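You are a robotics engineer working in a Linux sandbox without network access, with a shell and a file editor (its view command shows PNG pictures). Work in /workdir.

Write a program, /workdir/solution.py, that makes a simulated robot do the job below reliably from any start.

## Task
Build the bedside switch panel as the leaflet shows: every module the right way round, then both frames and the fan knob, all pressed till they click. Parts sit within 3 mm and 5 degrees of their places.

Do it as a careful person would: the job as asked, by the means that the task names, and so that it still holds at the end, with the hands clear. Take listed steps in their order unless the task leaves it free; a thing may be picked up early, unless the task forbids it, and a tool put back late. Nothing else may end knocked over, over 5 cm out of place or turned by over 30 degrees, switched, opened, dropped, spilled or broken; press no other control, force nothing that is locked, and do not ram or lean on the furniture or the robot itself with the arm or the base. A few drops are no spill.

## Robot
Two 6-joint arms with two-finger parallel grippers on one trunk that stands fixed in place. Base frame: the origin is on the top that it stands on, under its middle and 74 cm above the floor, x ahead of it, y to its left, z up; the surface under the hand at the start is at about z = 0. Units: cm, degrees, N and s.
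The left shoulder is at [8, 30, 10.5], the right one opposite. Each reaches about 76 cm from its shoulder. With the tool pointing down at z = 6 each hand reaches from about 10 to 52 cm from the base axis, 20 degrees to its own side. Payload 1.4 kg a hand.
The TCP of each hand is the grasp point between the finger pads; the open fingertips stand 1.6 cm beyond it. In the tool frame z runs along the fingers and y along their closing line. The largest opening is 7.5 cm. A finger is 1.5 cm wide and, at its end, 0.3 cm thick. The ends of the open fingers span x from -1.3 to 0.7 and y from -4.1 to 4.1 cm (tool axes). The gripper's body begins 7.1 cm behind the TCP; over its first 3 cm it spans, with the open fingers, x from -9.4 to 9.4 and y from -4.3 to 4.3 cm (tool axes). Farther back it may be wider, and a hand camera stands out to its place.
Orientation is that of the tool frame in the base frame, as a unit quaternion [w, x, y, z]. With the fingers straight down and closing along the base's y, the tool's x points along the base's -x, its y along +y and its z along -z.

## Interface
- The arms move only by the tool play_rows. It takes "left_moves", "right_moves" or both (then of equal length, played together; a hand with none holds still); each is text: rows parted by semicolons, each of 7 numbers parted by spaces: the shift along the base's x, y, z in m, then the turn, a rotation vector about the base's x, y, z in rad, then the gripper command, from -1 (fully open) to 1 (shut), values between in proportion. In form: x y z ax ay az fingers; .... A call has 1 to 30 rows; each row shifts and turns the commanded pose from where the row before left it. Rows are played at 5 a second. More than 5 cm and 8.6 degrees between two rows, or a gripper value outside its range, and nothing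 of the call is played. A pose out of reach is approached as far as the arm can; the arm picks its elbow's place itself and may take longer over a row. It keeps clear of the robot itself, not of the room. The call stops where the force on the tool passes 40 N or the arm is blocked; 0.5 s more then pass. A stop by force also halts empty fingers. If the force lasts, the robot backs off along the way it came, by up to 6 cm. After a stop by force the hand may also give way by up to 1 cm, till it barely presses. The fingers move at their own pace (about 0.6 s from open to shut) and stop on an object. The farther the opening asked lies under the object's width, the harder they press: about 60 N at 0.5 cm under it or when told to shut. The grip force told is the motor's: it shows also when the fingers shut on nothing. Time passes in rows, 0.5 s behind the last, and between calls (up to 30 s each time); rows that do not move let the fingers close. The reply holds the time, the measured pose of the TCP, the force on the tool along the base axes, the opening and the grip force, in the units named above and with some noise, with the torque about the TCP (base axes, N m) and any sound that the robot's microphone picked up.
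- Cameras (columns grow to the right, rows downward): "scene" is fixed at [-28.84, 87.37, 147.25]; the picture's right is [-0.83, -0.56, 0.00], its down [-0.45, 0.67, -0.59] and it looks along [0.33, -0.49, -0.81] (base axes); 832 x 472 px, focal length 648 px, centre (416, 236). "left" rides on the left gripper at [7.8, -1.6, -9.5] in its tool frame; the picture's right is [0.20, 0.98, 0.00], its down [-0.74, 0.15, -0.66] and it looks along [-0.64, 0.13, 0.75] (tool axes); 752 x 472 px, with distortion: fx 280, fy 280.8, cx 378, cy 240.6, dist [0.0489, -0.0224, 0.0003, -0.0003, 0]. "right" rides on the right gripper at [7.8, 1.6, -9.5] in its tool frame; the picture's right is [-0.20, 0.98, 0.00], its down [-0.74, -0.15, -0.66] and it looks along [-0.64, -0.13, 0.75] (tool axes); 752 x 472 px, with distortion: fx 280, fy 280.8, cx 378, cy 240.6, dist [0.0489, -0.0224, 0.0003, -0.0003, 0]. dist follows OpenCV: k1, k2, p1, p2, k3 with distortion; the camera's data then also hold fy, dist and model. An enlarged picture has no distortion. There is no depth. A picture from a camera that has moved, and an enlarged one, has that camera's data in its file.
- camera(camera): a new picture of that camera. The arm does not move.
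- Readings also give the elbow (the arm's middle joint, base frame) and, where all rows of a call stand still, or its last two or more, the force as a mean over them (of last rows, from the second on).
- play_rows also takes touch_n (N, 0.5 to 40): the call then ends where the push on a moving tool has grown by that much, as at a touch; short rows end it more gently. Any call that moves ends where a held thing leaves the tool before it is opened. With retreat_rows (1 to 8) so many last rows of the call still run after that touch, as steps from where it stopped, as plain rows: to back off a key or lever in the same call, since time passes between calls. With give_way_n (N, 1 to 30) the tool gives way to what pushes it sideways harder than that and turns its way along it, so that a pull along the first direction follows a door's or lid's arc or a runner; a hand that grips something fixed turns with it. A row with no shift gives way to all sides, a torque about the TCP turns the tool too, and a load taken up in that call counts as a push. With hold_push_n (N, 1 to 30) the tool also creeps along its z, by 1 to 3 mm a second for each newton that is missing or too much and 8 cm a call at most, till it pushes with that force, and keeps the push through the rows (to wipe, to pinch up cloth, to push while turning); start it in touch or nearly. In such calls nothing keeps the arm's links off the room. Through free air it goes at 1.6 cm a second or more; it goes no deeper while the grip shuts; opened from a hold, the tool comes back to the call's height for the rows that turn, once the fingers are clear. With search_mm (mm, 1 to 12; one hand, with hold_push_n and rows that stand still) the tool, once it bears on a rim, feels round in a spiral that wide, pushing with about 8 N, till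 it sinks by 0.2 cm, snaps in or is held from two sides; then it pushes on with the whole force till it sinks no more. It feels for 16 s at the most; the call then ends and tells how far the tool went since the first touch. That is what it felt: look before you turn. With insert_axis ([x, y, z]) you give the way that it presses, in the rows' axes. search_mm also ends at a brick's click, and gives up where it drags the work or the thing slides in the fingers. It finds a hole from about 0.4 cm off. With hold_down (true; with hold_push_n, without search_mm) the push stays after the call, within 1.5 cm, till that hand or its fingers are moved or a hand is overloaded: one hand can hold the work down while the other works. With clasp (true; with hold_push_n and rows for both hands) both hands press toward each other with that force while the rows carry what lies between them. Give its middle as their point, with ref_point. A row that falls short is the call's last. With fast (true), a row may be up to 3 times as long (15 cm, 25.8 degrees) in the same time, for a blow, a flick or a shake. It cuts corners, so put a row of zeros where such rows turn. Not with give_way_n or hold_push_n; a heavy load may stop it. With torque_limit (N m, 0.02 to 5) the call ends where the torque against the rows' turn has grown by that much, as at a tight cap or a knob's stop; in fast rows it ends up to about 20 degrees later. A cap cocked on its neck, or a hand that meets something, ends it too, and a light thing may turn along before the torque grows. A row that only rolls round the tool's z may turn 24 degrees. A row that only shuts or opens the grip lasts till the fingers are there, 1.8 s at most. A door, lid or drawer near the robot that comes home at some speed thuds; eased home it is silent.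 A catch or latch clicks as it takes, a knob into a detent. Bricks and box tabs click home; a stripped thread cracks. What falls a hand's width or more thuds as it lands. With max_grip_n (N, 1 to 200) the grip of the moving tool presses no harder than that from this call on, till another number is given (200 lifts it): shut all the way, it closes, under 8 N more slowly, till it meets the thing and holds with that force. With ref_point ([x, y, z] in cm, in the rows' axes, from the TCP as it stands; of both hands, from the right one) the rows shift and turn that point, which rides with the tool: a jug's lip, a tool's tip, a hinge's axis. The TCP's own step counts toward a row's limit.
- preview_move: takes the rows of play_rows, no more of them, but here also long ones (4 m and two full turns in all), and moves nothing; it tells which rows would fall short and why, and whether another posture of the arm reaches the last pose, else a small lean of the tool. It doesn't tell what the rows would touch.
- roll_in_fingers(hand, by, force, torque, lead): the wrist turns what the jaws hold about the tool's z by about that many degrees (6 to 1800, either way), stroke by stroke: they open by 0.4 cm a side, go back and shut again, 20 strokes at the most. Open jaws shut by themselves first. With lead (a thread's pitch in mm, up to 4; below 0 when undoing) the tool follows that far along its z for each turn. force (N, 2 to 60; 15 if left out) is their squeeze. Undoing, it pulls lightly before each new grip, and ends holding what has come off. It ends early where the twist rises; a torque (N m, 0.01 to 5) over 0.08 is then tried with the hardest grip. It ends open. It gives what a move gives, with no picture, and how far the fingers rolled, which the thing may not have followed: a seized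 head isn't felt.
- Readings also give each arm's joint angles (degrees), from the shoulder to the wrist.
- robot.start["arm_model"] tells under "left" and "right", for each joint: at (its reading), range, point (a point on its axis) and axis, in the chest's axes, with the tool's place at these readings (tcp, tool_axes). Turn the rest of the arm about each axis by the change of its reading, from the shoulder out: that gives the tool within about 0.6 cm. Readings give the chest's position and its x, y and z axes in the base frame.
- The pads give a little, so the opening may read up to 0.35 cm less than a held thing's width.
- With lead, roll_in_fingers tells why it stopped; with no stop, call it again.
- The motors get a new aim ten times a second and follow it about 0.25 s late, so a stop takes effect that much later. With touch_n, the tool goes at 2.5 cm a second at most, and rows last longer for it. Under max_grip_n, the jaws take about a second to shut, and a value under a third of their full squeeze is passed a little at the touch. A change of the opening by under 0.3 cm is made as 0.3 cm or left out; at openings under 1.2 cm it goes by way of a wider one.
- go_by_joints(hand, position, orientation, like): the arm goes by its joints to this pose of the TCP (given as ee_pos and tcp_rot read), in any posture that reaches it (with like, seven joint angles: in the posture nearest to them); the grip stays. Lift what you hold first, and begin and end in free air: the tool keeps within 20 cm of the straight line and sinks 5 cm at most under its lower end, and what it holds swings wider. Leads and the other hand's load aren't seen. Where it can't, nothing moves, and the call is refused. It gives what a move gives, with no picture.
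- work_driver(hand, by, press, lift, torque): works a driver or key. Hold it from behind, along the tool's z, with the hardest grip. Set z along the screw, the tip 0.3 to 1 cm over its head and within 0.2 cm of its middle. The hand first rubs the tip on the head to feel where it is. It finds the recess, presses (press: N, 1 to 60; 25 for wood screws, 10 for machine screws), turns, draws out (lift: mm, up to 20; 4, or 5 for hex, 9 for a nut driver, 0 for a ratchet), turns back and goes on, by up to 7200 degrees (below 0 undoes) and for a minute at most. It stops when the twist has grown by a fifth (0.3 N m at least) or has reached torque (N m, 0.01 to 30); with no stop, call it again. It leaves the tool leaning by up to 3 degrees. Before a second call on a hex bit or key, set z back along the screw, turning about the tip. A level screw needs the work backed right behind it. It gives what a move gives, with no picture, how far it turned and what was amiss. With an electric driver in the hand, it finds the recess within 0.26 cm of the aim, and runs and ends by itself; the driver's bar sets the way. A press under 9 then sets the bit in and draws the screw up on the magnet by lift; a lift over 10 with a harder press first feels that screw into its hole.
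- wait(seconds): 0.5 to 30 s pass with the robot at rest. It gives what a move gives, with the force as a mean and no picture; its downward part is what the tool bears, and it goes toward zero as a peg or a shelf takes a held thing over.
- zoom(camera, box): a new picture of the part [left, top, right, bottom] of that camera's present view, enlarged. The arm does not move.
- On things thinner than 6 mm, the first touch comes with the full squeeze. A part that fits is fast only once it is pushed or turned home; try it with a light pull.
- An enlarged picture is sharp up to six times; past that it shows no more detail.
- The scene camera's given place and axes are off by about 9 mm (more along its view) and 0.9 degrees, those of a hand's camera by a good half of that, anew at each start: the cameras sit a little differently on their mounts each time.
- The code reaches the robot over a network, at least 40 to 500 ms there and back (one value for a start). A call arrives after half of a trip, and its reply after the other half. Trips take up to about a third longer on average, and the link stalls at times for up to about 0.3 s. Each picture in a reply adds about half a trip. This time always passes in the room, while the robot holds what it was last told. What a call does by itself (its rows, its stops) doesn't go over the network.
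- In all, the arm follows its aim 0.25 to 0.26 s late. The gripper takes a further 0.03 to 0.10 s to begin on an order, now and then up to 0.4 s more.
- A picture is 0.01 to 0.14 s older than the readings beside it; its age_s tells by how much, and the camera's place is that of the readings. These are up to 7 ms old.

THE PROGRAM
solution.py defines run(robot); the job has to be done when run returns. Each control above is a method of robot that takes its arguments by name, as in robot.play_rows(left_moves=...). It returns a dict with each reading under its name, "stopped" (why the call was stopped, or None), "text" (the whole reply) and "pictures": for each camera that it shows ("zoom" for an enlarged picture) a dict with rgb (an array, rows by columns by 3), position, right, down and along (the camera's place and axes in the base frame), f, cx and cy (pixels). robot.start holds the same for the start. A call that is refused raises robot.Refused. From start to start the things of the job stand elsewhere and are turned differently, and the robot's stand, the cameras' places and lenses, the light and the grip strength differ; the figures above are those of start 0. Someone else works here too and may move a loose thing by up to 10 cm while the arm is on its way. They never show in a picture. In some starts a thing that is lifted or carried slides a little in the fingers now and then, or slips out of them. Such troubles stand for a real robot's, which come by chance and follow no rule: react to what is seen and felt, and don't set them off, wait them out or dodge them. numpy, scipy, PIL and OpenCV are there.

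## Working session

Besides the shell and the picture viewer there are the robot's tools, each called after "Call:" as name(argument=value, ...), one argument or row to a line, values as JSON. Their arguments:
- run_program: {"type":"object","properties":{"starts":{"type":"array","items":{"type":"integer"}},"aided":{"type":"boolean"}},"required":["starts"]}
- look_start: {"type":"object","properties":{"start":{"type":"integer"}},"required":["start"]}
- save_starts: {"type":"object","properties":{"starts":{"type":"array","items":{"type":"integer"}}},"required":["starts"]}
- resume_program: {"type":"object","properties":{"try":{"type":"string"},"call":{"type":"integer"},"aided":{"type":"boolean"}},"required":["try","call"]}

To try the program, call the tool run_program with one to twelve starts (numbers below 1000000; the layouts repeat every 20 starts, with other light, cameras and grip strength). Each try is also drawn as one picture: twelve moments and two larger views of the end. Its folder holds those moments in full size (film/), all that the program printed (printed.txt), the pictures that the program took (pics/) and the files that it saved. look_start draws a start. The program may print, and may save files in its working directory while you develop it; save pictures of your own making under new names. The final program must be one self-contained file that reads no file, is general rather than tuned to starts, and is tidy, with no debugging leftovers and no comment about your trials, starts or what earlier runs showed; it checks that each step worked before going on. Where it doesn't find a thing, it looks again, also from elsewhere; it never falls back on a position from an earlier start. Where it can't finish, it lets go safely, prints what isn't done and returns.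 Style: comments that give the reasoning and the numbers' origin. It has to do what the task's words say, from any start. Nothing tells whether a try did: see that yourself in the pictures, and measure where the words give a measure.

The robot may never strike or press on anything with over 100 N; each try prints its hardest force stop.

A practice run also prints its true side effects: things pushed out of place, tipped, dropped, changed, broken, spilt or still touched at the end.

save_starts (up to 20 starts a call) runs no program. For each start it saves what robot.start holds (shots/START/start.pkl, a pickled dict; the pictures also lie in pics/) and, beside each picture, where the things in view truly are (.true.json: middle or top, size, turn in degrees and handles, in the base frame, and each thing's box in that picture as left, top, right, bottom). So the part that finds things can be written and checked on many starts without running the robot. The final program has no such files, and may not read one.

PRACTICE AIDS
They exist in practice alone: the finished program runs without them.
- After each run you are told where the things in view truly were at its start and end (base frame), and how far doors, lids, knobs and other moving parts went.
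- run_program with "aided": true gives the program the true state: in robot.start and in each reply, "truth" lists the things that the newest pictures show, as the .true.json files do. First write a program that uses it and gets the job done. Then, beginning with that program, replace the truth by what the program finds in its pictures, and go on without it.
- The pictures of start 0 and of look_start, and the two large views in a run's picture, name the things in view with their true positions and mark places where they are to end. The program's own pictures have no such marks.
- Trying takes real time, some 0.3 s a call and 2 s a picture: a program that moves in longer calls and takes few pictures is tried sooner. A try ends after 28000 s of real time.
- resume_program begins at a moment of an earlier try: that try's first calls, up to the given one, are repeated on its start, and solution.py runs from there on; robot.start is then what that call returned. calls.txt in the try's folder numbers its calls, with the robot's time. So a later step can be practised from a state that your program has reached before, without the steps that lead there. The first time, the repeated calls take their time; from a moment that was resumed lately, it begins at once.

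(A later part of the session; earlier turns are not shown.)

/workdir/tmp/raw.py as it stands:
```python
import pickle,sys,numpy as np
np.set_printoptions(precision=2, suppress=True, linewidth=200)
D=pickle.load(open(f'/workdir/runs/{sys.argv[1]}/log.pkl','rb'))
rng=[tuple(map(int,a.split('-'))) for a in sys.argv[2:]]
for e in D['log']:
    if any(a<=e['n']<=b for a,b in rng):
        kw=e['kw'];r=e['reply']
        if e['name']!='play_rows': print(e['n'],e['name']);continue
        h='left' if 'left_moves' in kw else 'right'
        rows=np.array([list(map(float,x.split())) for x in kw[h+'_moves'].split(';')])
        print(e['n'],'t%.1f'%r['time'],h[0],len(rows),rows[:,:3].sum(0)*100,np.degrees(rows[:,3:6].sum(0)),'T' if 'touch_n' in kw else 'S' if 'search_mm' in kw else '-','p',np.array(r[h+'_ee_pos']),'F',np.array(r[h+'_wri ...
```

```bash
cd /workdir && cat src/p5_parts.py src/p7_plan.py
```

```text
# ---------------------------------------------------------------- finding the parts

class Kind:
    """A kind of part: its shape, the colour of its cap and the marks on its face.

    A colour is three logarithms against the table's white: brightness, red over blue, and green
    over these two. A mark is x, y, width, length, and how much lighter it is than the face.
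    """

    def __init__(self, shape, colour, marks=(), turns=(0, 180)):
        self.shape, self.colour, self.marks, self.turns = shape, np.array(colour), marks, turns


# Colours and marks are measured in close pictures of the parts.
SWITCH_MARKS = [(0, 1.43, 1.25, 0.56, 1.0), (0, -0.9, 1.5, 0.55, 0.3)]
QUARTERS = (0, 90, 180, 270)
KINDS = {
    "lamp": Kind(SINGLE, (-1.9, 0.1, 0.05), SWITCH_MARKS),
    "privacy": Kind(SINGLE, (-1.1, 1.6, -0.45), SWITCH_MARKS),
    "service": Kind(SINGLE, (-1.0, -0.65, 0.9), SWITCH_MARKS),
    "charger": Kind(SINGLE, (-0.7, -1.35, 0.05), [(0, 1.44, 1.55, 0.7, -1.0), (0, 0.32, 1.55, 0.7, -1.0),
                                                  (0, -1.2, 1.2, 0.55, 0.4)]),
    "blank": Kind(SINGLE, (0.0, 0.0, 0.0)),
    "socket": Kind(SOCKET, (-0.08, 0.23, 0.07), [(0, 1.12, 0.7, 0.7, -1.0), (-1.06, -1.0, 0.53, 0.53, -1.0),
                                                 (1.06, -1.0, 0.53, 0.53, -1.0)], QUARTERS),
    "regulator": Kind(REGULATOR, (-0.5, -0.1, 0.0), [(0, 1.9, 2.65, 0.42, 1.0)], QUARTERS),
    "frame": Kind(FRAME, (-2.0, 0.3, 0.08)),
    "knob": Kind(KNOB, (0.0, 0.0, 0.0), turns=range(0, 360, 15)),
}
BODY_COLOUR = np.array([-0.85, -0.13, 0.0])


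def lay(shape, turn):
    """The pose in which a shape, turned so, lies on the plane z = 0 with its middle over the origin."""
    return shift(*-apply(turn, shape.middle[None])[0, :2], -apply(turn, shape.corners)[:, Z].min()) @ turn


def ways_to_lie(shape, fallen):
    """The turns in which a shape lies still, but for half turns about its own z."""
    if shape is FRAME:
        return [np.eye(4)]
    if shape is KNOB:
        return [np.eye(4)] + [spin(Y, 90)] * fallen
    on_side = [spin(Y, LYING)] * (fallen or shape is SINGLE)
    return [np.eye(4)] + on_side + [spin(X, ON_END), spin(Y, 180)] * fallen


def colour_on_top(thing, corners, views, others):
    """The colour of the face of one of a thing's boxes that looks up, or None if no view shows it."""
    axis = np.abs(thing.T[Z, :3]).argmax()
    ranges = [np.linspace(low + 0.25, high - 0.25, 5) for low, high in corners.T]
    ranges[axis] = corners[int(thing.T[Z, axis] > 0), axis]
    points = apply(thing.T, np.stack(np.meshgrid(*ranges), -1).reshape(-1, 3))
    samples = np.concatenate([(view.sample(view.project(points)) / view.white)[view.shows(points, [thing, *others])]
                              for view in views])
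    if len(samples) < 8:
        return None
    red, green, blue = np.log(samples).T
    return np.median([(red + green + blue) / 3, red - blue, green - (red + blue) / 2], axis=1)


def colour_misfit(seen, colour):
    """How far a colour is from the expected one, in units of its spread.

    A face in shadow is lit by the boards alone: up to a unit darker, and yellower with that.
    """
    if seen is None:
        return 0.0
    shade = np.clip(colour[0] - seen[0], 0, 1.2)
    spread = np.array([0.3, 0.1, 0.05]) + np.abs(colour) * [0.05, 0.2, 0.15] + 0.08 * (colour[0] < -1.5)
    return np.linalg.norm([*(seen - colour - shade * np.array([-1, 0.3, 0.08])) / spread, shade])


def read_hole(knob, views, others):
    """Turns a knob's pose over if the views show its hole, a dark spot, in its top, or show none in its foot."""
    ring = spin(Z, np.arange(8) * 45.0)[:, :3, X]
    evidence = 0.0
    for view, (z, outward) in itertools.product(views, ((0, 1), (-KNOB_HEIGHT, -1))):
        eye = apply(inv(knob.T), view.T[None, :3, 3])[0]
        points = apply(knob.T, np.r_[0.12 * ring, 0.75 * ring] + z * UP)
        detail = view.focal[0] * outward * (eye[Z] - z) / (eye @ eye)
        if detail > 4 and view.shows(points, [knob, *others]).all():
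            middle, around = np.log(view.sample(view.project(points))).mean(-1).reshape(2, -1)
            evidence += outward * detail * np.clip(np.percentile(around, 20) - np.median(middle) - 0.2, -0.2, 0.2)
    if evidence > 0:
        knob.T = knob.T @ shift(z=-KNOB_HEIGHT) @ spin(Y, 180)


def read_mark(part, views, others):
    """Turns a part's pose so that its mark points along y, and notes whether that is sure."""
    kind = KINDS[part.kind]
    if part.shape is KNOB:
        read_hole(part, views, others)
    if not kind.marks:
        return
    half = part.shape.boxes[0, 1, :2] - 0.1
    face = np.stack([*np.meshgrid(*(np.linspace(-h, h, int(h / 0.05)) for h in half)), np.zeros((half[::-1] / 0.05).astype(int))], -1)
    evidence = np.zeros(len(kind.turns))
    for view in views:
        eye = apply(inv(part.T), view.T[None, :3, 3])[0]
        detail = view.focal[0] * eye[Z] / (eye @ eye)  # pixels per cm on the face, where it is foreshortened most
        points = apply(part.T, face.reshape(-1, 3))
        shown = view.shows(points, [part, *others]).reshape(face.shape[:2]).astype(float)
        if detail < 3 or shown.mean() < 0.6:
            continue

        def local(values):
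            """Without what changes slowly, as shadows do."""
            around = ndimage.gaussian_filter(values * shown, 5) / (ndimage.gaussian_filter(shown, 5) + 1e-6)
            return (values - around) * shown

        seen = local(np.log(view.sample(view.project(points))).mean(-1).reshape(shown.shape))
        for k, turn in enumerate(kind.turns):
            x, y, _ = np.moveaxis(apply(spin(Z, -turn), face), -1, 0)
            marks = local(sum(light * ((abs(x - mx) < width / 2) & (abs(y - my) < length / 2))
                              for mx, my, width, length, light in kind.marks))
            evidence[k] += min(1, detail / 10) * (seen * marks).sum() / (np.linalg.norm(seen) * np.linalg.norm(marks) + 1e-6)
    second, best = np.argsort(evidence)[-2:]
    lead = evidence[best] - evidence[second]
    if lead > (0.3 if part.sure else 0.05):
        part.T, part.sure = part.T @ spin(Z, kind.turns[best]), lead > 0.3


def leaflet_foot(things):
    """How far ahead the leaflet stands: just behind the boards."""
    return min((thing.middle[X] for thing in things if thing.shape is BOARD), default=24.0) + 14.5


def floor_at(points, bases):
    """The height of the table, or of the board or panel on it, under each point."""
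    height = np.zeros(len(points))
    for base in bases:
        inside = (np.abs(apply(inv(base.T), points)[:, :2]) < base.shape.boxes[0, 1, :2]).all(1)
        height = np.maximum(height, inside * base.T[Z, 3])
    return height


def refit(shape, T, views, others, bases, reaches, along, turn):
    """Fits a loose part that lies about at T: flat on its floor, or else leaning over that floor's edge."""
    points = apply(T, shape.points)
    floors = floor_at(points, bases)
    found = fit(shape, T, views, others, reaches, slack_of(T, along, 0.1, 0.4, turn))
    if np.ptp(floors) > 0:
        middle = points.mean(0)
        base = max(bases, key=lambda base: floor_at(points, [base]).mean())
        out = apply(inv(base.T), middle[None])[0, :2] / base.shape.boxes[0, 1, :2]
        axis = np.abs(out).argmax()
        edge = np.cross(UP, base.T[:3, axis] * np.sign(out[axis]))
        # A part of 2 to 3 cm on a step of 0.8 cm leans by up to some 35 degrees.
        for lean in (0, 10, 20, 30):
            leaning = shift(*middle) @ nudge(np.r_[0, 0, 0, lean * edge]) @ shift(*-middle) @ T
            points = apply(leaning, shape.points)
            leaning = shift(z=(floor_at(points, bases) - points[:, Z]).max()) @ leaning
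            other = fit(shape, leaning, views, others, (reaches[0], *reaches), slack_of(leaning, along + 0.2, 0.3, 6, turn + 3))
            if other.score > found.score + 0.03:
                found = other
    return found


def inside(points, thing):
    """Whether any of the points lies in a thing."""
    local = apply(inv(thing.T), points)
    return ((local > thing.shape.boxes[:, :1]) & (local < thing.shape.boxes[:, 1:])).all(-1).any()


def overlap(a, b):
    """Whether two things would lie in each other."""
    def core(thing):
        shape = thing.shape
        return apply(thing.T, shape.points + 0.2 * (shape is not FRAME) * (shape.middle - shape.points))

    distance = np.linalg.norm(a.middle - b.middle)
    return distance < a.shape.radius + b.shape.radius and (distance < 1.5 or inside(core(a), b) or inside(core(b), a))


def colour_misfits(thing, names, views, others):
    """How badly a thing's colours go with each of the named kinds."""
    cap, body = thing.shape.boxes[0], thing.shape.boxes[1]
    module = thing.shape not in (FRAME, KNOB)
    grey = colour_misfit(colour_on_top(thing, body, views, others), BODY_COLOUR) if module and thing.T[Z, Z] < 0.7 else 0.0
    seen = colour_on_top(thing, cap, views, others)
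    return np.hypot([3.0 if seen is None else colour_misfit(seen, KINDS[name].colour) for name in names], grey)


def agreement(thing, views, others):
    """How well a thing's edges show, each view being allowed the millimetre that it may be off."""
    slack = np.diag(np.square([0.1] * 3 + [0.5] * 3))
    fits = [fit(thing.shape, thing.T, [view], others, (0.25,), slack) for view in views]
    return sum(found.score * found.count for found in fits) / (sum(found.count for found in fits) + 20)


def lying_flat(shape, names, views, area, known, bases, fallen):
    """Poses in which a shape may lie on a floor; with `fallen` also as only a part that fell would lie."""
    floors = [REST_TOP] * (shape is FRAME) + [0, BOARD_TOP] * (fallen or shape is not FRAME) + [PANEL_TOP] * fallen
    for turn, floor in itertools.product(ways_to_lie(shape, fallen), floors):
        span = 360 if abs(turn[Z, Z]) < 0.5 else {SOCKET: 90, KNOB: 1}.get(shape, 180)
        yaws = np.arange(0, span, 15 / shape.radius)  # steps that move its corners by a quarter of a cm
        tries = 5 + 2 * len(names)
        for T in search(shape, shift(z=floor) @ lay(shape, turn), views, area, yaws, 0.15, 120):
            thing = Thing(shape, T)
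            close = near(views, thing.middle, 36)
            if (tries and close and floor in (REST_TOP, *floor_at(apply(T, shape.corners), bases))
                    and not any(overlap(thing, other) for other in known if other.shape is not BOARD or shape is FRAME)
                    and colour_misfits(thing, names, close, known).min() < 7):
                tries -= 1
                yield refit(shape, T, close, known, bases, (0.5, 0.3, 0.2), 0.3, 4).T


def tumbled(shape, views, spots, known, bases):
    """Poses in which a shape may lie anyhow at one of the spots: leaning, on other parts or in a slot."""
    # Steps that move a corner by about half a cm; a frame is too long and flat to come to lie steeply.
    steps = {FRAME: ((0, 180, 4), (-24, 25, 12), (-18, 19, 6)), KNOB: ((0, 360, 15), (0, 1), (0, 91, 15))}
    yaws, rolls, pitches = np.meshgrid(*(np.arange(*step) for step in steps.get(shape, ((0, 360, 15), (-75, 91, 15), (0, 181, 15)))))
    turns = (spin(Z, yaws) @ spin(X, rolls) @ spin(Y, pitches)).reshape(-1, 4, 4)
    for spot in spots:
        for floor in np.unique(floor_at(spot + np.mgrid[-2:3:4, -2:3:4, 0:1].reshape(3, -1).T, bases[:1])):
            centre = np.array([*spot[:2], floor + 1.9])
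            around = centre + np.mgrid[-3:4:3, -3:4:3, 0:1].reshape(3, -1).T
            close = sorted(near(views, centre, 36), key=lambda view: np.linalg.norm(view.T[:3, 3] - centre)
                           / (view.shows(around, bases).mean() + 0.01))
            for T in search_turns(shape, turns, close[:4], centre, 10) if len(close) > 1 else ():
                for reaches, slack in (((0.7, 0.5), (0.4, 0.4, 8, 8)), ((0.5, 0.3, 0.2), (0.3, 0.3, 5, 5))):
                    T = fit(shape, T, close[:5], known, reaches, slack_of(T, *slack)).T
                # Only a module's foot can be sunk in something, and only in the panel.
                cap, corners = apply(T, shape.boxes[:1].mean(1)), apply(T, shape.corners)
                if not any(inside(cap, other) for other in known) and min(corners[:, Z] - floor_at(corners, bases[1:])) > -0.4:
                    yield T


def find_parts(views, hands, wanted, known, bases, refuted, spots):
    """Finds as many as it can of the wanted kinds of part on these hands' sides, clear of the known things.

    Near the spots a part may have tumbled. A find counts for less each time that a close look has
    refuted one like it.
    """
    def rated(shape, T, names, known, fallen):
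        thing = Thing(shape, T)
        close = near(views, thing.middle, 36)
        score = agreement(thing, close, known)
        for name, misfit in zip(names, colour_misfits(thing, names, close, known) if score > 0.3 else ()):
            part = Thing(KINDS[name].shape, T, name)
            doubts = sum(other.kind == name and np.linalg.norm(other.middle - part.middle) < 0.7
                         and other.T[:3, Z] @ T[:3, Z] > 0.95 for other in refuted)
            part.merit = score - 0.04 * misfit - 0.12 * doubts - 0.05 * fallen
            if part.merit > 0.25:
                read_mark(part, close, known)
                part.merit += 0.08 * part.sure
                yield part

    # The arms take things up to 54 cm to the side.
    areas = [((2, min(-4 * SIDE[hand], 54 * SIDE[hand])), (leaflet_foot(bases) - 1, max(-4 * SIDE[hand], 54 * SIDE[hand])))
             for hand in hands]
    options, sure = [], []
    for fallen in (False, True):
        lacking = list((Counter(wanted) - Counter(part.kind for part in sure)).elements())
        for shape in (FRAME, SOCKET, SINGLE, KNOB):
            names = [name for name in lacking if np.array_equal(KINDS[name].shape.boxes[0], shape.boxes[0])]
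            if names:
                poses = [T for area in areas for T in lying_flat(shape, names, views, area, known + sure, bases, fallen)]
                poses += tumbled(shape, views, spots if fallen else (), known + sure, bases)
                options += [part for T in poses for part in rated(shape, T, sorted(set(names)), known + sure, fallen)]
        # Parts reach 0.4 to 0.8; grain, shadows and other things' edges about 0.25.
        parts = best_set([part for part in options if part.merit > 0.32], wanted)
        sure = [part for part in parts if part.merit > 0.45]
    return parts


def best_set(options, wanted):
    """The choice of finds with the most merit in all, none in another and no more of a kind than wanted."""
    if not options:
        return []
    limits = [([part.kind == kind for part in options], wanted.count(kind)) for kind in set(wanted)]
    limits += [([part in pair for part in options], 1) for pair in itertools.combinations(options, 2) if overlap(*pair)]
    members, most = zip(*limits)
    chosen = milp([0.25 - part.merit for part in options], integrality=1, bounds=(0, 1),
                  constraints=(np.array(members, float), 0, np.array(most))).x
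    return [part for part, share in zip(options, chosen) if share > 0.5]


# ---------------------------------------------------------------- choosing grasps
# Half of the modules lie on their sides, and neither hand reaches every slot or turns every way. So
# a part may have to be put down and taken anew on its way; the planner finds the cheapest such chain.

PLAY = 1.1  # how much wider than a part the fingers open round it
HOVER = 4.3  # from here a module's foot clears its neighbours' caps by a centimetre


class Grasps:
    """Ways to hold a shape: poses of the tool in its axes, with their widths and costs.

    `last` marks those with which the part can be put in: by its ends, as the row has no room beside it.
    """

    def __init__(self, entries):
        self.poses, self.width, self.cost, self.last = map(np.array, zip(*entries))


def grasps_of(shape, all_ways):
    """Grasps at every lean round the closing lines that suit a shape; with `all_ways` also awkward ones."""
    width, length, _ = np.ptp(shape.corners, axis=0)
    cap = (0, 0, -0.5)
    if shape is KNOB:
        lines = [(spin(Z, yaw), (0, 0, -0.8), 2 * KNOB_RADIUS, 0, True) for yaw in range(0, 180, 15)]
    elif shape is FRAME:
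        lines = [(np.eye(4), (0, 0, -0.2), length, 0, True)]
    else:
        lines = [(np.eye(4), cap, length, 0, True)]
        if all_ways or shape is not SINGLE:
            lines.append((spin(Z, 90), cap, width, 0.3, False))
        if all_ways and shape is not REGULATOR:
            lines.append((spin(X, 90), (0, 0, -MODULE_HEIGHT / 2), MODULE_HEIGHT, 0.5, False))
    entries = []
    for (axes, centre, across, cost, last), lean, flip in itertools.product(lines, np.arange(-180, 180, 5.0), (0, 180)):
        # From above the pads end short of a cap's lower edge, to stay clear of the panel; from the side they go deeper.
        past = 0.25 + 0.35 * np.sin(np.radians(lean)) ** 2 if abs(lean) <= 130 else 0.15
        grasp = shift(*centre) @ axes @ spin(Y, 180 - lean) @ spin(Z, flip) @ shift(z=past - TIP)
        # With its camera high the hand sees only a part's face, too little to measure where its foot is.
        entries.append((grasp, across, cost, last and abs(lean) <= 45 and grasp[Z, X] < 0.35))
    return Grasps(entries)


def pokes_of(shape):
    """Ways to press on a shape's top with the fingertips, in the form of grasps.

    They go on a frame's two long bars, beside the regulator's shaft, and else shut on the middle.
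    """
    opening = {FRAME: 5.15, REGULATOR: 2.6}.get(shape, 0.0)
    yaws = (0, 180) if shape is FRAME else range(0, 360, 15)
    # The tips are 1.2 cm wide, and a leaning hand presses with their lower edge.
    return Grasps([(tool_pose((0, 0, 0), yaw, lean) @ shift(-0.6 * np.clip(lean / 10, -1, 1), 0, -TIP), opening, 0, True)
                   for yaw in yaws for lean in range(-40, 46, 5)])


def grasp_costs(arm, ground, places, grasps, spare, tight=False):
    """What it costs to hold a part at each place with each grasp; endless where the arm can't.

    `spare` is how many degrees every joint must have left. With `tight` the margins may be used up.
    """
    costs = np.full((len(places), len(grasps.poses)), np.inf)
    sink = places[:, Z] @ grasps.poses[:, :, Z].T
    level = places[:, Z] @ grasps.poses[:, :, Y].T
    away = np.hypot(*(places[:, :2, 3] - arm_root(arm.hand)[:2]).T)[:, None]
    i, j = np.nonzero((sink < -0.5) & (abs(level) < 0.55) & (away > 8) & (away < 64))
    T = places[i] @ grasps.poses[j]
    q = arm.calibration.rough_joints(T)
    reached = leeway(q) > spare
    i, j, T, q = (part[reached] for part in (i, j, T, q))
    both = np.array([q, arm.calibration.rough_joints(shift(z=HOVER) @ T)])
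    left = (leeway(both) + [[0], [1 + 3 * tight]]).min(0)
    for barred in arm.barred:
        left[(abs(both - barred).max(-1) < 7).any(0)] = 0
    room = np.full(len(T), -1.0)
    for width in np.unique(grasps.width):
        index = np.flatnonzero((grasps.width[j] == width) & (left > spare))
        for chunk in np.array_split(index, len(index) // 3000 + 1):
            room[chunk] = ground.room_for_hand(arm.hand, T[chunk], width + PLAY) + 0.3 * tight
            chunk = chunk[room[chunk] > 0]
            room[chunk] = np.minimum(room[chunk], room_from_robot(arm.hand, both[:, chunk]).min(0) + 1.0 * tight)
    lean = np.degrees(np.arccos(np.minimum(-sink[i, j], 1)))
    cost = grasps.cost[j] + (lean / 60) ** 2 + 0.5 * np.exp(-left / 4) + 0.4 * np.exp(-np.maximum(room, 0) / 0.3)
    cost += (np.maximum(away[i, 0] - 45, 0) / 14) ** 2  # stretched far out, the arm is up to 0.7 cm off
    costs[i, j] = np.where(room > 0, cost, np.inf)
    return costs


def free_spots(ground, shape):
    """Spots on the table and the boards where a shape has level room all round, some 5 cm apart."""
    reach = np.linalg.norm((shape.corners - shape.middle)[:, :2], axis=1).max() + 0.7
    disc = cv2.getStructuringElement(cv2.MORPH_ELLIPSE, (2 * round(reach / Ground.CELL) + 1,) * 2)
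    flat = (cv2.dilate(ground.heights, disc) == cv2.erode(ground.heights, disc)) & (ground.heights < BOARD_TOP + 0.05)
    openness = ndimage.distance_transform_edt(ground.heights < BOARD_TOP + 0.05) * flat
    x, y = np.indices(Ground.SIZE) * Ground.CELL + Ground.CORNER[:, None, None]
    openness[(x < 5) | (abs(y) > 42)] = 0  # stay well in from the table's edges
    spots = []
    while openness.max() > 0:
        best = np.unravel_index(openness.argmax(), Ground.SIZE)
        spots.append((x[best], y[best], ground.heights[best]))
        openness[np.hypot(x - x[best], y - y[best]) < 4] = 0
    return np.array(spots).reshape(-1, 3)


def free_places(ground, part):
    """Poses in which a part can be put down: upright, or on its side if it has to be turned over."""
    turns = [np.eye(4)]
    if part.T[Z, Z] < 0.5 and part.shape is not FRAME:
        turns += [spin(Y, side * (90 if part.shape is KNOB else LYING)) for side in (1, -1)]
    yaws = spin(Z, np.arange(0, 360, 90.0 if part.shape is KNOB and len(turns) == 1 else 30.0))
    spots = shift(*free_spots(ground, part.shape).T)
    return (spots[:, None, None] @ yaws[:, None] @ [lay(part.shape, turn) for turn in turns]).reshape(-1, 4, 4)


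class Step:
    """One pick and place: which arm, its grasp and that grasp's width, where to, and whether that is the goal."""

    def __init__(self, cost, arm, grasp, width, place, last):
        self.cost, self.arm, self.grasp, self.width, self.place, self.last = cost, arm, grasp, width, place, last


def plan(arms, ground, part, goals, all_ways, tight):
    """The first step of the cheapest way to bring a part to one of the goals, or None."""
    grasps, goals = grasps_of(part.shape, all_ways), np.array(goals)

    def costs(places, spare, tight=False):
        return np.concatenate([grasp_costs(arm, ground, places, grasps, spare, tight) for arm in arms], axis=1)

    def step(total, place, last):
        best = total.argmin()
        arm, grasp = divmod(best, len(grasps.poses))
        return Step(total[best], arms[arm], grasps.poses[grasp], grasps.width[grasp], place[best], last)

    take = costs(part.T[None], 2.0, tight)[0]
    if not np.isfinite(take).any():
        return None
    # Leaning counts the more where the part is pressed in.
    put = costs(goals, 3.0) * 4 + np.tile(np.where(grasps.last, 0, np.inf), len(arms))
    best = step(take + put.min(0), goals[put.argmin(0)], True)
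    extra = 2.0  # the cost of putting a part down and taking it anew
    if best.cost > take.min() + put.min() + extra:
        places = free_places(ground, part)
        hold = costs(places, 5.0)
        detour = sum(np.linalg.norm(places[:, :3, 3] - end[:3, 3], axis=1) for end in (part.T, goals[0])) / 100
        onward = put.min(0)
        for _ in range(3):
            via = hold + ((hold + onward).min(1) + detour + extra)[:, None]
            onward = via.min(0)
            best = min(best, step(take + onward, places[via.argmin(0)], False), key=lambda option: option.cost)
    return best if np.isfinite(best.cost) else None


def plan_aside(arms, ground, part, grasps, held, away_from):
    """The cheapest step that puts a part down anywhere 9 cm or more from a point, or None."""
    places = free_places(ground, part)
    places = places[np.linalg.norm(places[:, :3, 3] - away_from, axis=1) > 9]
    steps = []
    for arm in arms if len(places) else ():
        total = grasp_costs(arm, ground, places, grasps, 3.0) + (places[:, Z, Z] < 0.5)[:, None]
        total += np.linalg.norm(places[:, :3, 3] - part.middle, axis=1)[:, None] / 50
        if not held:
            total += grasp_costs(arm, ground, part.T[None], grasps, 2.0)
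        place, grasp = np.unravel_index(total.argmin(), total.shape)
        if np.isfinite(total.min()):
            steps.append(Step(total.min(), arm, grasps.poses[grasp], grasps.width[grasp], places[place], False))
    return min(steps, key=lambda step: step.cost, default=None)
```

```bash
cd /workdir && export OMP_NUM_THREADS=1 && grep -l "left the tool" runs/01[6-9]_start*/dev.txt | while read f; do echo "== $f"; grep -B1 "left the tool" $f | grep -v "^--" | cut -c1-130 | head -8; done; sed -n '/#138/,/#147/p' runs/019_start4/dev.txt | cut -c1-170; python3 tmp/raw.py 019_start4 141-145 2>&1 | cut -c1-200 | tail -8
```

```text
== runs/016_start1/dev.txt
  off [-0.08 -0.21  2.07 -1.16  0.65 -0.  ] 
    #1453 t2196 left_=5 hold_=10 searc=4 p [33.14, 1.24, 7.41] F [-2.4, 3.1, -2.3] w 1.01 49.5 row 5 (left): the held thing left t
== runs/016_start12/dev.txt
  #837 again 0.82 160 [-0.04 -0.08 -0.07  0.13  0.14 -0.21]
    #841 t1438 right=2 p [40.15, -1.0, 9.69] F [0.3, -0.3, -0.1] w 0.0 44.4 row 2 (right): the held thing left the tool; the comma
== runs/016_start9/dev.txt
  #375 panel 0.06 182 [-0.14  0.24  0.08 -0.11 -0.42  1.23] [0.13 0.07]
    #390 t507 left_=6 p [27.96, 21.75, 17.14] F [1.4, -1.6, 1.2] w 0.0 40.1 row 4 (left): the held thing left the tool; the comman
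== runs/018_start19/dev.txt
  #172 again 0.81 70 [ 0.03  0.35 -0.05  0.14 -1.08 -0.16]
    #177 t272 left_=15 p [31.46, 15.78, 7.12] F [1.1, 0.8, 0.3] w 0.0 41.4 row 4 (left): the held thing left the tool; the command
  #285 again 0.91 80 [ 0.08 -0.08 -0.06 -0.27 -0.21 -0.72]
    #290 t447 left_=28 p [25.32, 23.37, 11.2] F [0.7, -1.5, 0.2] w 0.0 40.3 row 14 (left): the held thing left the tool; the comma
== runs/019_start8/dev.txt
  #333 again 0.77 90 [ 0.07  0.2  -0.2   0.   -0.79 -0.78]
    #337 t568 left_=2 p [32.69, 26.16, 8.63] F [-0.4, 0.2, -1.4] w 0.33 0.0 row 2 (left): the held thing left the tool; the comman
141 t232.1 r 1 [ 0.31 -0.05 -0.92] [ 1.35 -0.77 -0.28] - p [37.51  5.1   9.78] F [3.6 3.6 0.8] M [-0.03  0.07 -0.03] 0.0  
142 t233.5 r 4 [ 0.17 -0.16 -1.87] [ 0.15  0.   -0.1 ] - p [37.79  5.02  8.68] F [0.9 1.8 3.5] M [-0.08  0.02  0.  ] 0.0  
143 t236.1 r 10 [-1.5  -1.73 -5.1 ] [-6.8   6.01 -0.02] - p [37.74  5.19  8.14] F [ 1.1  1.3 15.1] M [-0.08  0.09 -0.02] 0.0  
144 t237.1 r 5 [-0.97 -1.12 -2.51] [-3.67  3.22 -0.01] - p [37.91  5.46  8.11] F [0.  0.2 0.2] M [ 0.01 -0.02 -0.05] 0.0 row 3 (right hand): the force on t snap
145 t238.1 r 2 [-0.07 -0.07  4.27] [-0.07  0.07  0.  ] - p [37.7   5.14 12.  ] F [-3.1 -3.1 -1.8] M [ 0.03 -0.04 -0.01] 0.0  
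```

View /workdir/runs/019_start8/film.png

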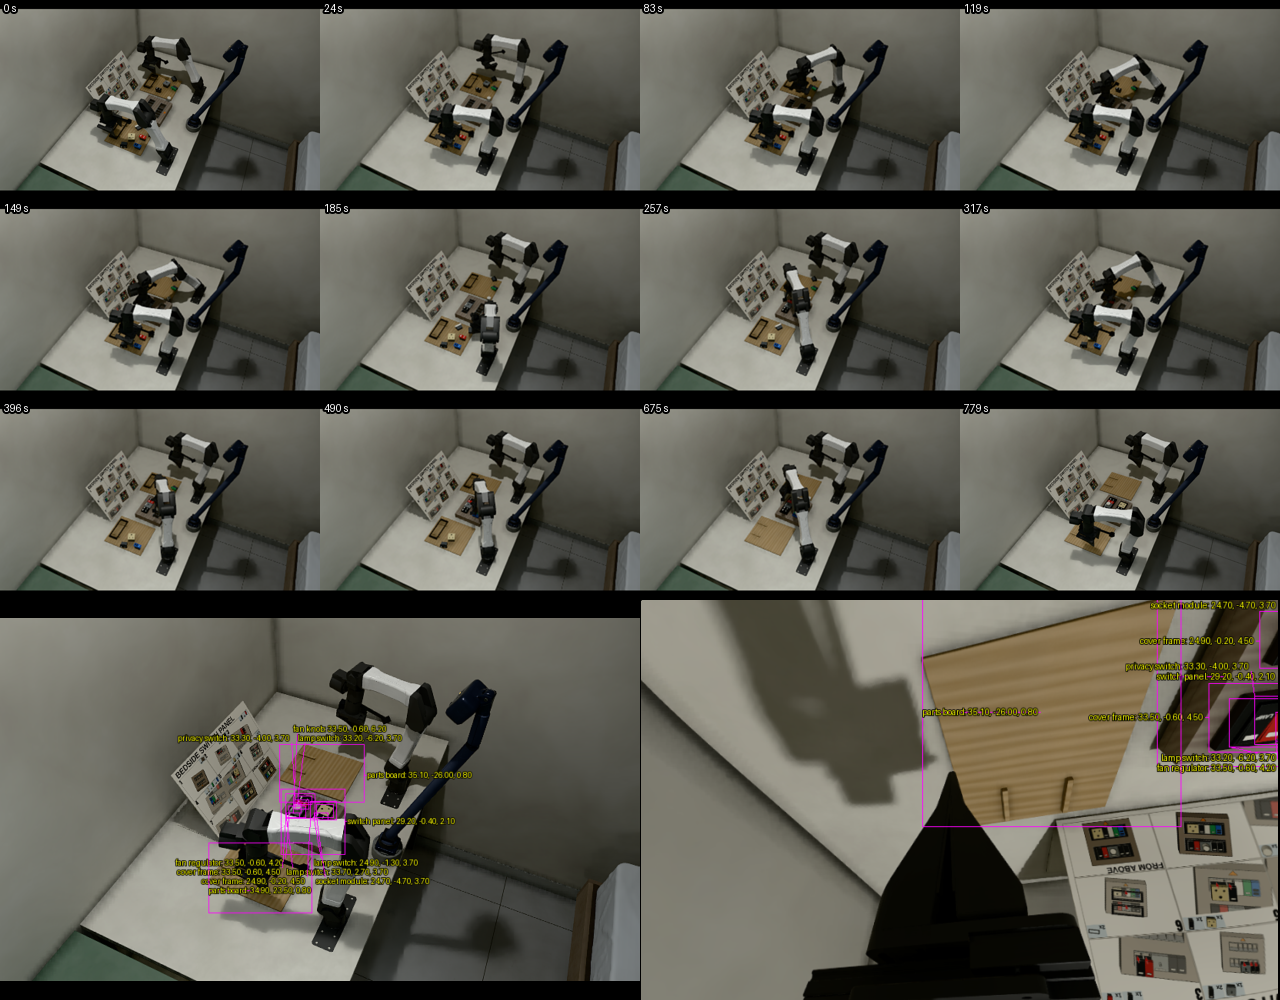

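```bash
cd /workdir && awk 'length>120 {print FILENAME": "FNR": "length}' src/*.py; python3 -m pyflakes --version 2>&1 | head -1; python3 -m pycodestyle --version 2>&1 | head -1; cat tmp/ps.py; grep -h "STEP.* frame.*via" runs/01[89]_start*/dev.txt | cut -c1-130
```

```text
src/p3_vision.py: 243: 122
src/p3_vision.py: 256: 129
src/p5_parts.py: 99: 134
src/p5_parts.py: 119: 125
src/p5_parts.py: 156: 128
src/p5_parts.py: 182: 123
src/p5_parts.py: 215: 133
src/p5_parts.py: 228: 127
src/p5_parts.py: 253: 123
src/p5_parts.py: 261: 121
src/p6_motion.py: 21: 124
src/p6_motion.py: 37: 126
src/p6_motion.py: 71: 128
src/p7_plan.py: 53: 121
src/p8_job.py: 81: 127
src/p8_job.py: 90: 125
src/p8_job.py: 252: 122
python3.13: No module named pyflakes
python3.13: No module named pycodestyle
# planning-only simulation of the whole job on truth layouts
exec(open('/workdir/tmp/L.py').read());use('t10')
import json
KIND={'lamp switch':'lamp','fan regulator':'regulator','privacy switch':'privacy','charger module':'charger','service switch':'service','blank module':'blank','socket module':'socket','cover frame':'frame','fan knob':'knob'}
class FA:
    def __init__(s,h,c): s.hand,s.calibration,s.barred,s.part=h,c,[],None
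_cache={}
def world(s,seed=0):
    rng=np.random.default_rng(seed+s*100)
    cs=s if (s in STARTS and seed==0) else rng.choice(STARTS)
    f=f'/workdir/tmp/w{cs}.pkl'
    if not os.path.exists(f):
        V,cal,M=setup(cs);P=truth_things(V)
        pickle.dump(({h:(c.start,c.told_seat,c.finger_seat,c.errors) for h,c in cal.items()},[m.T for m in M],[(p.kind,p.T,p.truth['centre']) for p in P]),open(f,'wb'))
    C,M,P=pickle.load(open(f,'rb'))
    cal={}
    for h in SIDE:
        c=cal[h]=Calibration(h,*C[h][:2]);c.finger_seat=C[h][2];c.set_errors(e12(C[h][3]))
    T={}
    for cam in ('scene','left','right'):
        for t in json.load(open(f'/workdir/shots/{s}/pics/000_{cam}.true.json'))['things']: T[(t['name'],tuple(t['centre']))]=t
    fitted=pickle.load(open(f'/workdir/tmp/w{s}.pkl','rb'))[2] if os.path.exists(f'/workdir/tmp/w{s}.pkl') else []
    job=Job.__new__(Job);job.arms={h:FA(h,cal[h]) for h in SIDE};job.parts=[];job.boards={};job.fitted=[];job.refuted=[];job.open_seats=list(SEATS)
    for t in T.values():
        x,y,z=t['centre']
        if t['name']=='switch panel': job.panel=Thing(PANEL,shift(x,y,PANEL_TOP)@spin(Z,t['yaw']),'panel')
        elif t['name']=='parts board': job.boards['left' if y>0 else 'right']=Thing(BOARD,shift(x,y,BOARD_TOP)@spin(Z,t['yaw']),'board')
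        elif t['name'] in KIND:
            sh,G=guesses(t);g=G[rng.integers(len(G))]
            for k,TT,c in fitted:
                if k==t['name'] and np.linalg.norm(np.subtract(c,t['centre']))<.3: g=TT
            job.parts.append(Thing(sh,g,KIND[t['name']]))
    return job
def simulate(job,verbose=True):
    out=[];n=0;fail=0
    ln=lambda T:np.degrees(np.arctan2(-T[2,0],-T[2,2]))
    for k_,(kind,seat) in enumerate(SEATS):
        job.open_seats=SEATS[k_:]
        if not any(p.kind==kind for p in job.parts): out.append(kind[:3]+':none');continue
        txt=kind[:3]+':'
        for it in range(8):
            part,st=job.next_step(kind,seat)
            if st is None:
                part=[p for p in job.parts if p.kind==kind][0];txt+='FAIL'+str(part.middle.round(0))+'t%.0f'%np.degrees(np.arccos(min(1,part.T[2,2])));fail+=1;job.failed=getattr(job,'failed',[])+[(part,seat,list(job.parts),job.panel.shape)];break
            txt+=('[%s]'%part.kind[:3] if part.kind!=kind else '')+'%s(%d,%d)'%(st.arm.hand[0],round(ln(part.T@st.grasp)),round(ln(st.place@st.grasp)))+('' if st.width>4.4 or part.shape is not SINGLE else '*');part.T=st.place;n+=1
            if st.last: break
        else: txt+='LOOP';fail+=1
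        if st is not None:
            pk=pokes_of(KINDS[kind].shape);pl=job.panel.T@seat@shift(z=PROUD);c=grasp_costs(st.arm,Ground(job.others(part)),pl[None],pk,3.0)[0]+apart(st.place@st.grasp,pl@pk.poses)[1]/300
            txt+='p%d'%round(ln(pk.poses[c.argmin()])) if np.isfinite(c).any() else 'pFAIL'
        job.parts.remove(part);job.fitted.append((part.shape,seat));job.panel.shape=panel_shape(job.fitted)
        out.append(txt)
    return n,fail,out
if __name__=='__main__':
    seed=int(sys.argv[1])
    for s in map(int,sys.argv[2:]):
        job=world(s,seed);t0=time.time();k=len(job.parts)
        n,fail,out=simulate(job)
        print(s,k,n,'%.0fs'%(time.time()-t0),' '.join(out) if os.environ.get('V') else ' '.join(o for o in out if 'FAIL' in o or '[' in o or 'LOOP' in o or 'none' in o),flush=True)
```

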